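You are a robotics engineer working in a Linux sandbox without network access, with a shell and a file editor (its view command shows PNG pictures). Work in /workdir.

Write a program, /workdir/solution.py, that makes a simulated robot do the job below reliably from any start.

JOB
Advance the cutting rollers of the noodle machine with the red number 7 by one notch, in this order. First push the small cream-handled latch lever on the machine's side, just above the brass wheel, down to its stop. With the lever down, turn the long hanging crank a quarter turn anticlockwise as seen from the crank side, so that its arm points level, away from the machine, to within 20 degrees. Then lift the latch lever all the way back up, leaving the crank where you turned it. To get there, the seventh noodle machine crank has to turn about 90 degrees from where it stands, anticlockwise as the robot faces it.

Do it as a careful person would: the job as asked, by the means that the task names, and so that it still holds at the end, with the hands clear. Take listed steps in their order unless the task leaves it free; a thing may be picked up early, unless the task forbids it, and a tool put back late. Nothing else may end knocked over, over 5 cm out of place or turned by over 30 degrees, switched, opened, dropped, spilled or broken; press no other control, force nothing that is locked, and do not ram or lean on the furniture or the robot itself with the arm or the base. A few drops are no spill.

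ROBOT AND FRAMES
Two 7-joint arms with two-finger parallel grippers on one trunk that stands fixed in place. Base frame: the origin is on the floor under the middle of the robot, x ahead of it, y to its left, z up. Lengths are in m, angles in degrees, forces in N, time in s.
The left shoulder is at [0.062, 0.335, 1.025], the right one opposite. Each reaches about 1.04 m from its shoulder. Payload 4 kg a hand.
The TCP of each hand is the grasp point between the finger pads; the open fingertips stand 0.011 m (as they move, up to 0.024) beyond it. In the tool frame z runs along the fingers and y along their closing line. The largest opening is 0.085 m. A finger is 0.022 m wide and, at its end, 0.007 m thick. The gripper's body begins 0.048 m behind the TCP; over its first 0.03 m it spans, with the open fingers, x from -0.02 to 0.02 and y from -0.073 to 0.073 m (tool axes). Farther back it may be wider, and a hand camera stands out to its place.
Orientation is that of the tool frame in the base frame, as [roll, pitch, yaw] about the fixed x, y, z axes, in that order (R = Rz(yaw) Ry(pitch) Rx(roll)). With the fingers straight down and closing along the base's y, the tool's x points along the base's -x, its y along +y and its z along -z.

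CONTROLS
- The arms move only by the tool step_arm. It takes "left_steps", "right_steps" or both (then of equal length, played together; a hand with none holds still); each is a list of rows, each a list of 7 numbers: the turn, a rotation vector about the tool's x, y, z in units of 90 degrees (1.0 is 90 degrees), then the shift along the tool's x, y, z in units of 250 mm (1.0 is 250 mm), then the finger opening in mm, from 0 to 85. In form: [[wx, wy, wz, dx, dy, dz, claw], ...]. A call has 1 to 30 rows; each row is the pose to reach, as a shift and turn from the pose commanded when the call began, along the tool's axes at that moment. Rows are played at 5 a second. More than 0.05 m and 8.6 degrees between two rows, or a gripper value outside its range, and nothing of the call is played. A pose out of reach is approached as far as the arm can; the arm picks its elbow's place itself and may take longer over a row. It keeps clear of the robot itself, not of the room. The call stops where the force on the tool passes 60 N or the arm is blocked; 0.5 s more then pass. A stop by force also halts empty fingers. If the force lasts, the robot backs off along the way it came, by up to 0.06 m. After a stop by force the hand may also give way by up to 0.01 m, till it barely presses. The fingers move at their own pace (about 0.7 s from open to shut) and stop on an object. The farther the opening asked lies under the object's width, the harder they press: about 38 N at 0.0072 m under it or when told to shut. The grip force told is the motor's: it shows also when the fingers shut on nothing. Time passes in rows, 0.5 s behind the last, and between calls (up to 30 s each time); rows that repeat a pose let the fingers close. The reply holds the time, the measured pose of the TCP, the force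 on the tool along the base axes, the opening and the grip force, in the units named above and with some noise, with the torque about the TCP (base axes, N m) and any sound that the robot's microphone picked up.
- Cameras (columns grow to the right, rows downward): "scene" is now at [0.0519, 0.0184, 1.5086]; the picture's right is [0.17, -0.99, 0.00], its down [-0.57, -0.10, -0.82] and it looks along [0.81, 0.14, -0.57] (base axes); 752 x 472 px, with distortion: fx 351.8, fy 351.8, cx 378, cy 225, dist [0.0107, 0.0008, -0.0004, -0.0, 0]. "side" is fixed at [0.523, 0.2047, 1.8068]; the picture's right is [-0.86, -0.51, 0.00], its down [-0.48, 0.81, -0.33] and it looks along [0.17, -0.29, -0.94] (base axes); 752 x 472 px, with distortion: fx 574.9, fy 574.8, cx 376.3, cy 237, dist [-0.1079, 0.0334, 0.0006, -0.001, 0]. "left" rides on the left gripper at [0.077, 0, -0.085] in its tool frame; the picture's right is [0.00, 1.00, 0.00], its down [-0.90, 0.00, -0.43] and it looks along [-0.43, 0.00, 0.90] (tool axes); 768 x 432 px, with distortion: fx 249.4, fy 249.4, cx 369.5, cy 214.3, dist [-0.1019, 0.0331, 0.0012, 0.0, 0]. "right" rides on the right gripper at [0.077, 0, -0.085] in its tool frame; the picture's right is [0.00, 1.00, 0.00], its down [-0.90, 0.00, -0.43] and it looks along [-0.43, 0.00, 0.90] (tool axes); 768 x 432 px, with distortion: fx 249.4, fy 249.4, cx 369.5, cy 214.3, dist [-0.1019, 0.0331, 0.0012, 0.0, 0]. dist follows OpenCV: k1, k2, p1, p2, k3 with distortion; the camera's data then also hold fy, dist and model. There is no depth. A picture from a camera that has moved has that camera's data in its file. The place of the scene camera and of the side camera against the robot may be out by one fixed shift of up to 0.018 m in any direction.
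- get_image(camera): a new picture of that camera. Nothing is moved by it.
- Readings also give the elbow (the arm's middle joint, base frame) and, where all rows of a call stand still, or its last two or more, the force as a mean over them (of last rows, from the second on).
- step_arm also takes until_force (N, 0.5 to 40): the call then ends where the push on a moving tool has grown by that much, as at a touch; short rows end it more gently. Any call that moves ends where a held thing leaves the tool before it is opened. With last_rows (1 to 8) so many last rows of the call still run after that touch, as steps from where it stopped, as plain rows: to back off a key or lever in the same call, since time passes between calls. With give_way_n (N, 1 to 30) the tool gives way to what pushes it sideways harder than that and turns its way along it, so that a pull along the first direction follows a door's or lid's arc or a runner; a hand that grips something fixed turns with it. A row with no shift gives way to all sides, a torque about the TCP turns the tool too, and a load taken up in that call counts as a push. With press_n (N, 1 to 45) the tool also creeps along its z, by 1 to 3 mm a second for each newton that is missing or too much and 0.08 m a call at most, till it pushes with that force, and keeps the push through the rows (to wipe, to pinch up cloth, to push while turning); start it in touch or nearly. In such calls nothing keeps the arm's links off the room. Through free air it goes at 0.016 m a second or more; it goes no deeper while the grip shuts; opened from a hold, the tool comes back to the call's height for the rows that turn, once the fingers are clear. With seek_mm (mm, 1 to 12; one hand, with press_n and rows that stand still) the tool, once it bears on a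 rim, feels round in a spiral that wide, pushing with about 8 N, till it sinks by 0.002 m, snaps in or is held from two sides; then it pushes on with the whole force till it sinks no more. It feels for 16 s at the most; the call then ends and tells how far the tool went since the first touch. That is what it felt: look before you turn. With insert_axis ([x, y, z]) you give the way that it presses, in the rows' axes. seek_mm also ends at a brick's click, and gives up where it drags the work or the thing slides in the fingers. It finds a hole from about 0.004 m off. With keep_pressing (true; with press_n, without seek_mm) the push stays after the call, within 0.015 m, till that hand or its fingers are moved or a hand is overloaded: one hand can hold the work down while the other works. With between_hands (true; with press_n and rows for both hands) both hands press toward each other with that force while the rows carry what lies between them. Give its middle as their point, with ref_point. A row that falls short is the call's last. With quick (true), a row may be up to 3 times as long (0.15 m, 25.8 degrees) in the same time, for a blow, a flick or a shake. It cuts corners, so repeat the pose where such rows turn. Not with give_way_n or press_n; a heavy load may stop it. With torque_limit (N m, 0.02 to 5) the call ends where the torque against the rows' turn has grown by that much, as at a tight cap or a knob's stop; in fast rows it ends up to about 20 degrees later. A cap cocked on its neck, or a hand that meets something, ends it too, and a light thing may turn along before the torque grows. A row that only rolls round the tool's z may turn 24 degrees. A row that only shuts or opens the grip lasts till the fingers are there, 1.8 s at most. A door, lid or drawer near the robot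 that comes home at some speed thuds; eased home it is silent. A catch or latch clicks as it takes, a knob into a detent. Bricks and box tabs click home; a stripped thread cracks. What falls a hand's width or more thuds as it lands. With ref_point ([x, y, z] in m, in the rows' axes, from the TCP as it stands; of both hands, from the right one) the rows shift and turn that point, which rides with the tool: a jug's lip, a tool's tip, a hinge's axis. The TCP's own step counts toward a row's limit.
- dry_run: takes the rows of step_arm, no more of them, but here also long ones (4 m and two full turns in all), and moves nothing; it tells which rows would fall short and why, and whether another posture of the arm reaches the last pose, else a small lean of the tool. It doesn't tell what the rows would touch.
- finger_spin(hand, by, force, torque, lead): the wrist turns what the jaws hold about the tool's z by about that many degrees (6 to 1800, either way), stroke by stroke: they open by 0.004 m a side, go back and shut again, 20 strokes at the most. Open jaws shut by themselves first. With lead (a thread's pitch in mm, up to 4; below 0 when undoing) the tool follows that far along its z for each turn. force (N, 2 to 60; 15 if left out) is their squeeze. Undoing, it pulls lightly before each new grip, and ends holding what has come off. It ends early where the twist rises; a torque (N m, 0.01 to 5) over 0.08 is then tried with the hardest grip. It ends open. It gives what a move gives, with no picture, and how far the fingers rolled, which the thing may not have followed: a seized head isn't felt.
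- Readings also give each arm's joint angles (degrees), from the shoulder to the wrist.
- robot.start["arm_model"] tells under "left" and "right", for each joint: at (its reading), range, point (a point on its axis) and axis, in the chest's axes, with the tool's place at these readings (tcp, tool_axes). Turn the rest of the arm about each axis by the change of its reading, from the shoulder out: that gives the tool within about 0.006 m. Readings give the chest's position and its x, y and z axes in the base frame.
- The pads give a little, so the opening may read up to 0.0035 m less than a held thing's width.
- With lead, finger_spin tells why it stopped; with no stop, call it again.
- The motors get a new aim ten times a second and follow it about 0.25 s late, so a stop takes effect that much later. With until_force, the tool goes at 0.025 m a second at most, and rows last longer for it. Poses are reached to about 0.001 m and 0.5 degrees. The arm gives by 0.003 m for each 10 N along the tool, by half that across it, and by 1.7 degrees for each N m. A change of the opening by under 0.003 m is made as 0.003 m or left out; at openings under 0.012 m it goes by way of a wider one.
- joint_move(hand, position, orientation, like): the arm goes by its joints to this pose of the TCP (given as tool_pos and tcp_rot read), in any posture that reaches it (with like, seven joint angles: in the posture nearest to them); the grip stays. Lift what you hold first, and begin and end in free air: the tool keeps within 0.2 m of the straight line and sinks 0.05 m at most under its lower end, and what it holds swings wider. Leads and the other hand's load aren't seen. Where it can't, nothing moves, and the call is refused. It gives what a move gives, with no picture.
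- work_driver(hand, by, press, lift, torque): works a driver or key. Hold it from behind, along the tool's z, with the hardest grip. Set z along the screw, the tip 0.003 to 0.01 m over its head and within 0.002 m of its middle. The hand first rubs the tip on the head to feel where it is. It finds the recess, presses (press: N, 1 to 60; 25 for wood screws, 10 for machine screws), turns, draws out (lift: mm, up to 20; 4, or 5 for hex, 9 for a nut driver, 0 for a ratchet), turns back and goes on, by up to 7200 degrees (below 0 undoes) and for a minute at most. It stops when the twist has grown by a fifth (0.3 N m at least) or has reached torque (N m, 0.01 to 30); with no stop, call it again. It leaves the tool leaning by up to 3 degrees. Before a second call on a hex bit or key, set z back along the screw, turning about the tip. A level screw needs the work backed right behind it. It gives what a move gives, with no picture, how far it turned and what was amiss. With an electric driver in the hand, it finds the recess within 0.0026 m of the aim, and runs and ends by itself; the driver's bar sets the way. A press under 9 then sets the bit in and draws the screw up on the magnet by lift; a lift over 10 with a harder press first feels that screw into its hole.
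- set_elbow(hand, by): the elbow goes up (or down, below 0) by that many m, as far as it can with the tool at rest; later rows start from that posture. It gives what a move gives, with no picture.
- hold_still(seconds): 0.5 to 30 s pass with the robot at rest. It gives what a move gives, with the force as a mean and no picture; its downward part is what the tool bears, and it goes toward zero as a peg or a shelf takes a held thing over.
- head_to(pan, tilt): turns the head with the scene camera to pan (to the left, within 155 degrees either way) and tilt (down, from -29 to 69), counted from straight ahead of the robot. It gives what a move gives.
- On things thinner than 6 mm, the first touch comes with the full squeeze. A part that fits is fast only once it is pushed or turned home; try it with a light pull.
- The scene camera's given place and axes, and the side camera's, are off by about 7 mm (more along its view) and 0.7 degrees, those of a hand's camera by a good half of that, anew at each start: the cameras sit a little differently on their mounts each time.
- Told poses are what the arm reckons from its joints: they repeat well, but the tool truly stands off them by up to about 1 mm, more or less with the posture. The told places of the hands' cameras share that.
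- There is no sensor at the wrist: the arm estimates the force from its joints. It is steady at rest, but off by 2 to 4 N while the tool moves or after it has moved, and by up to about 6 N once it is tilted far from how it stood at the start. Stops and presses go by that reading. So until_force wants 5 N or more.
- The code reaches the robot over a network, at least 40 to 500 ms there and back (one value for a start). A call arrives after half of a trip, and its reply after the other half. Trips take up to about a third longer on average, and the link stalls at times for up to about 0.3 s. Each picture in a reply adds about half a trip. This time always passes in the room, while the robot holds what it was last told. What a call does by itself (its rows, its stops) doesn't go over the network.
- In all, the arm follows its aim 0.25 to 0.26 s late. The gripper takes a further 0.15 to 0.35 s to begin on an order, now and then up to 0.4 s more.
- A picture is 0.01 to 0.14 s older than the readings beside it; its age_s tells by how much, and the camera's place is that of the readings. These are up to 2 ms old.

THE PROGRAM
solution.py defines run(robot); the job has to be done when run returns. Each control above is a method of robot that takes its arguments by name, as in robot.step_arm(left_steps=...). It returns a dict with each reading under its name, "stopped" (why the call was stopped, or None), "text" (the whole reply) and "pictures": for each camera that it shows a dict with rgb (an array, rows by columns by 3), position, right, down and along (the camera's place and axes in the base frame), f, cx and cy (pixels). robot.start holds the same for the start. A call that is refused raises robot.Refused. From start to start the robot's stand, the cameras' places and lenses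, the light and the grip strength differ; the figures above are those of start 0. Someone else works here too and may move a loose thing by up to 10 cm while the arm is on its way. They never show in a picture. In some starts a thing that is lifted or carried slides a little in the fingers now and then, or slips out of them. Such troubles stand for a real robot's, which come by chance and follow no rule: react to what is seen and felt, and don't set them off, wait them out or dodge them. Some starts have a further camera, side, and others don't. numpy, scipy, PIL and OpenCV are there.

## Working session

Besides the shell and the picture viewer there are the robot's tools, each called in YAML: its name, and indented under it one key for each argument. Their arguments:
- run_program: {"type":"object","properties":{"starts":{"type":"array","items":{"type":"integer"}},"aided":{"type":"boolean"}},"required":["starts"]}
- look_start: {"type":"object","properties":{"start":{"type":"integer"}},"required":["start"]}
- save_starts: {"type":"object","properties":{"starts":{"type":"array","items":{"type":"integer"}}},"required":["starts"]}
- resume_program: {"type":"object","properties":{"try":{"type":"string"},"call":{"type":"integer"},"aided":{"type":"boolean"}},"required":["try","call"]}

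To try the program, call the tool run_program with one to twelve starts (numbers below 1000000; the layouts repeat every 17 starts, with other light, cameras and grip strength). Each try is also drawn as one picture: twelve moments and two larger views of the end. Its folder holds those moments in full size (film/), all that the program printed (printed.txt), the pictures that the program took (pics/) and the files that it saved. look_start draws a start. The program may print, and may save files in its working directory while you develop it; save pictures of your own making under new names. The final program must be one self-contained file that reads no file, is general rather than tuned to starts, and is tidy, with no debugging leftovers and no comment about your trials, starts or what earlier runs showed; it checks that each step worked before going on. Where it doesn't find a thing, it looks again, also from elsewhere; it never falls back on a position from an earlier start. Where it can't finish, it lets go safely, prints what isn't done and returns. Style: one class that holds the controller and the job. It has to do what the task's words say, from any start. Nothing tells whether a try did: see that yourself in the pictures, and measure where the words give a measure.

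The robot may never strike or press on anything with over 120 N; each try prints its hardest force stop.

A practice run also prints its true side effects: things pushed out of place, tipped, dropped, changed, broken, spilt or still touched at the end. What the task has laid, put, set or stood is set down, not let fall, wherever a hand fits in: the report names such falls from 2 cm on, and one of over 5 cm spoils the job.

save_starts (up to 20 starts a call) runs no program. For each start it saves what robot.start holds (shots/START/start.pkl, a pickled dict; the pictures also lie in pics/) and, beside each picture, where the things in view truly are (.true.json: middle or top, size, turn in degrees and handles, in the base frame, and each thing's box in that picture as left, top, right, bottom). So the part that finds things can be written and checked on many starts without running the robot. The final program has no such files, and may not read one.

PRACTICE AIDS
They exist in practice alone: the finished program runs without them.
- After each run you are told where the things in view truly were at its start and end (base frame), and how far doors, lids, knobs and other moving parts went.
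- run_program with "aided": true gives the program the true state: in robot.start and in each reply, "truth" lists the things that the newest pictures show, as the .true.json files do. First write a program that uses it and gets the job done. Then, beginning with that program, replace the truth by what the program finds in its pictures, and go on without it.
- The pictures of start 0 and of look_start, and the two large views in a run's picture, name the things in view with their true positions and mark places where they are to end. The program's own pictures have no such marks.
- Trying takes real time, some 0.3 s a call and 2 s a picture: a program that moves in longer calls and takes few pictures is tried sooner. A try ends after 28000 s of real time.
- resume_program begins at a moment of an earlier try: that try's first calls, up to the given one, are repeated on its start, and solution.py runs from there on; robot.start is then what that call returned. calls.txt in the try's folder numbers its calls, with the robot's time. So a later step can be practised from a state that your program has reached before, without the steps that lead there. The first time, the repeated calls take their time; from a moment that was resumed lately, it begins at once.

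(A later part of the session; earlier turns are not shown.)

View /workdir/runs/008_start866025/film.png

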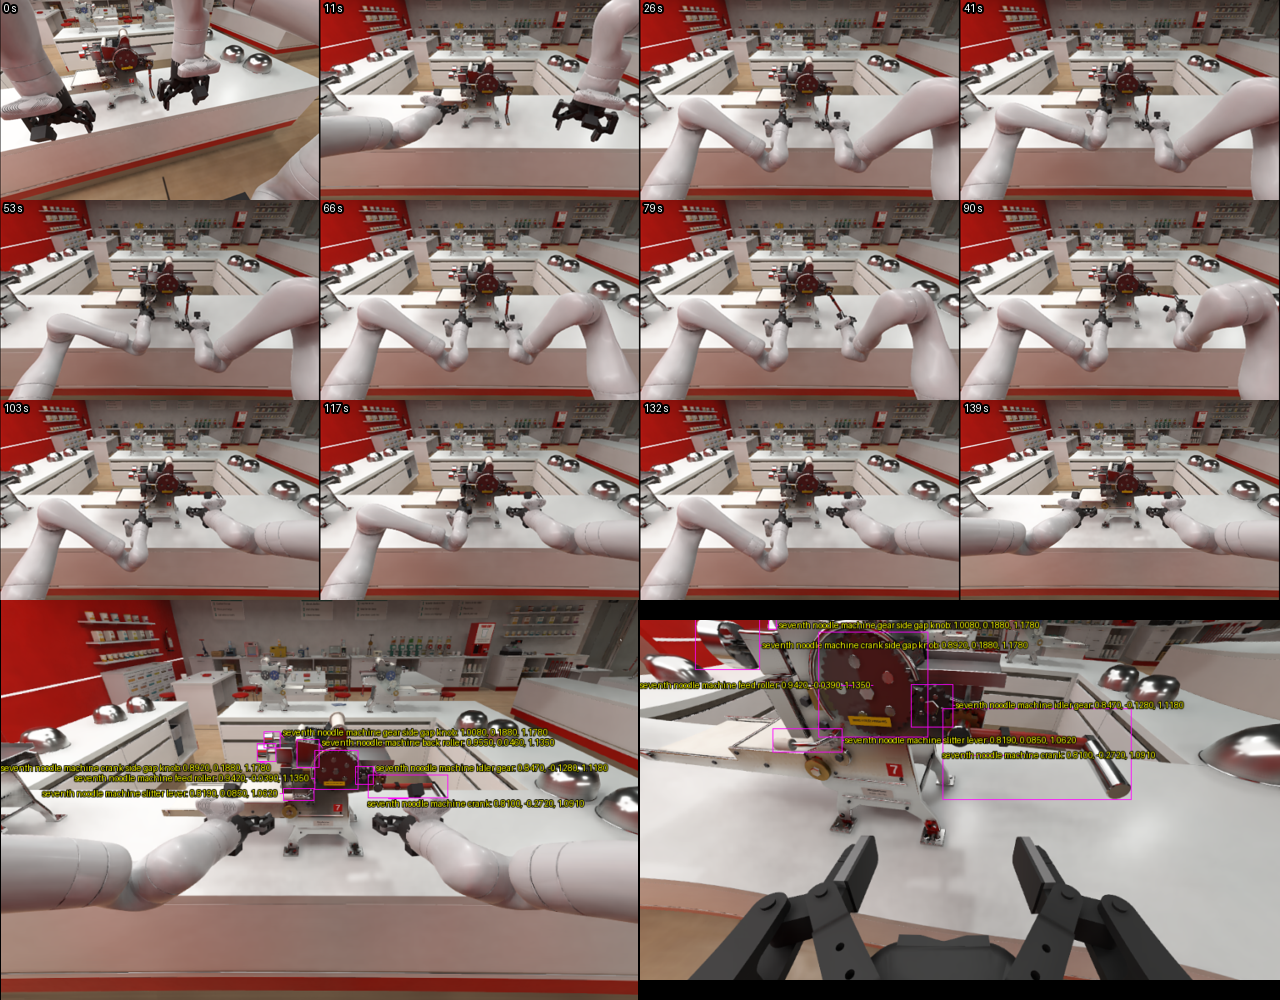

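```bash
cd /workdir && cmp solution.py runs/008_start866025/solution.py && cmp solution.py runs/005_start0/solution.py && echo 'final file = the one tried'
```

```text
final file = the one tried
```

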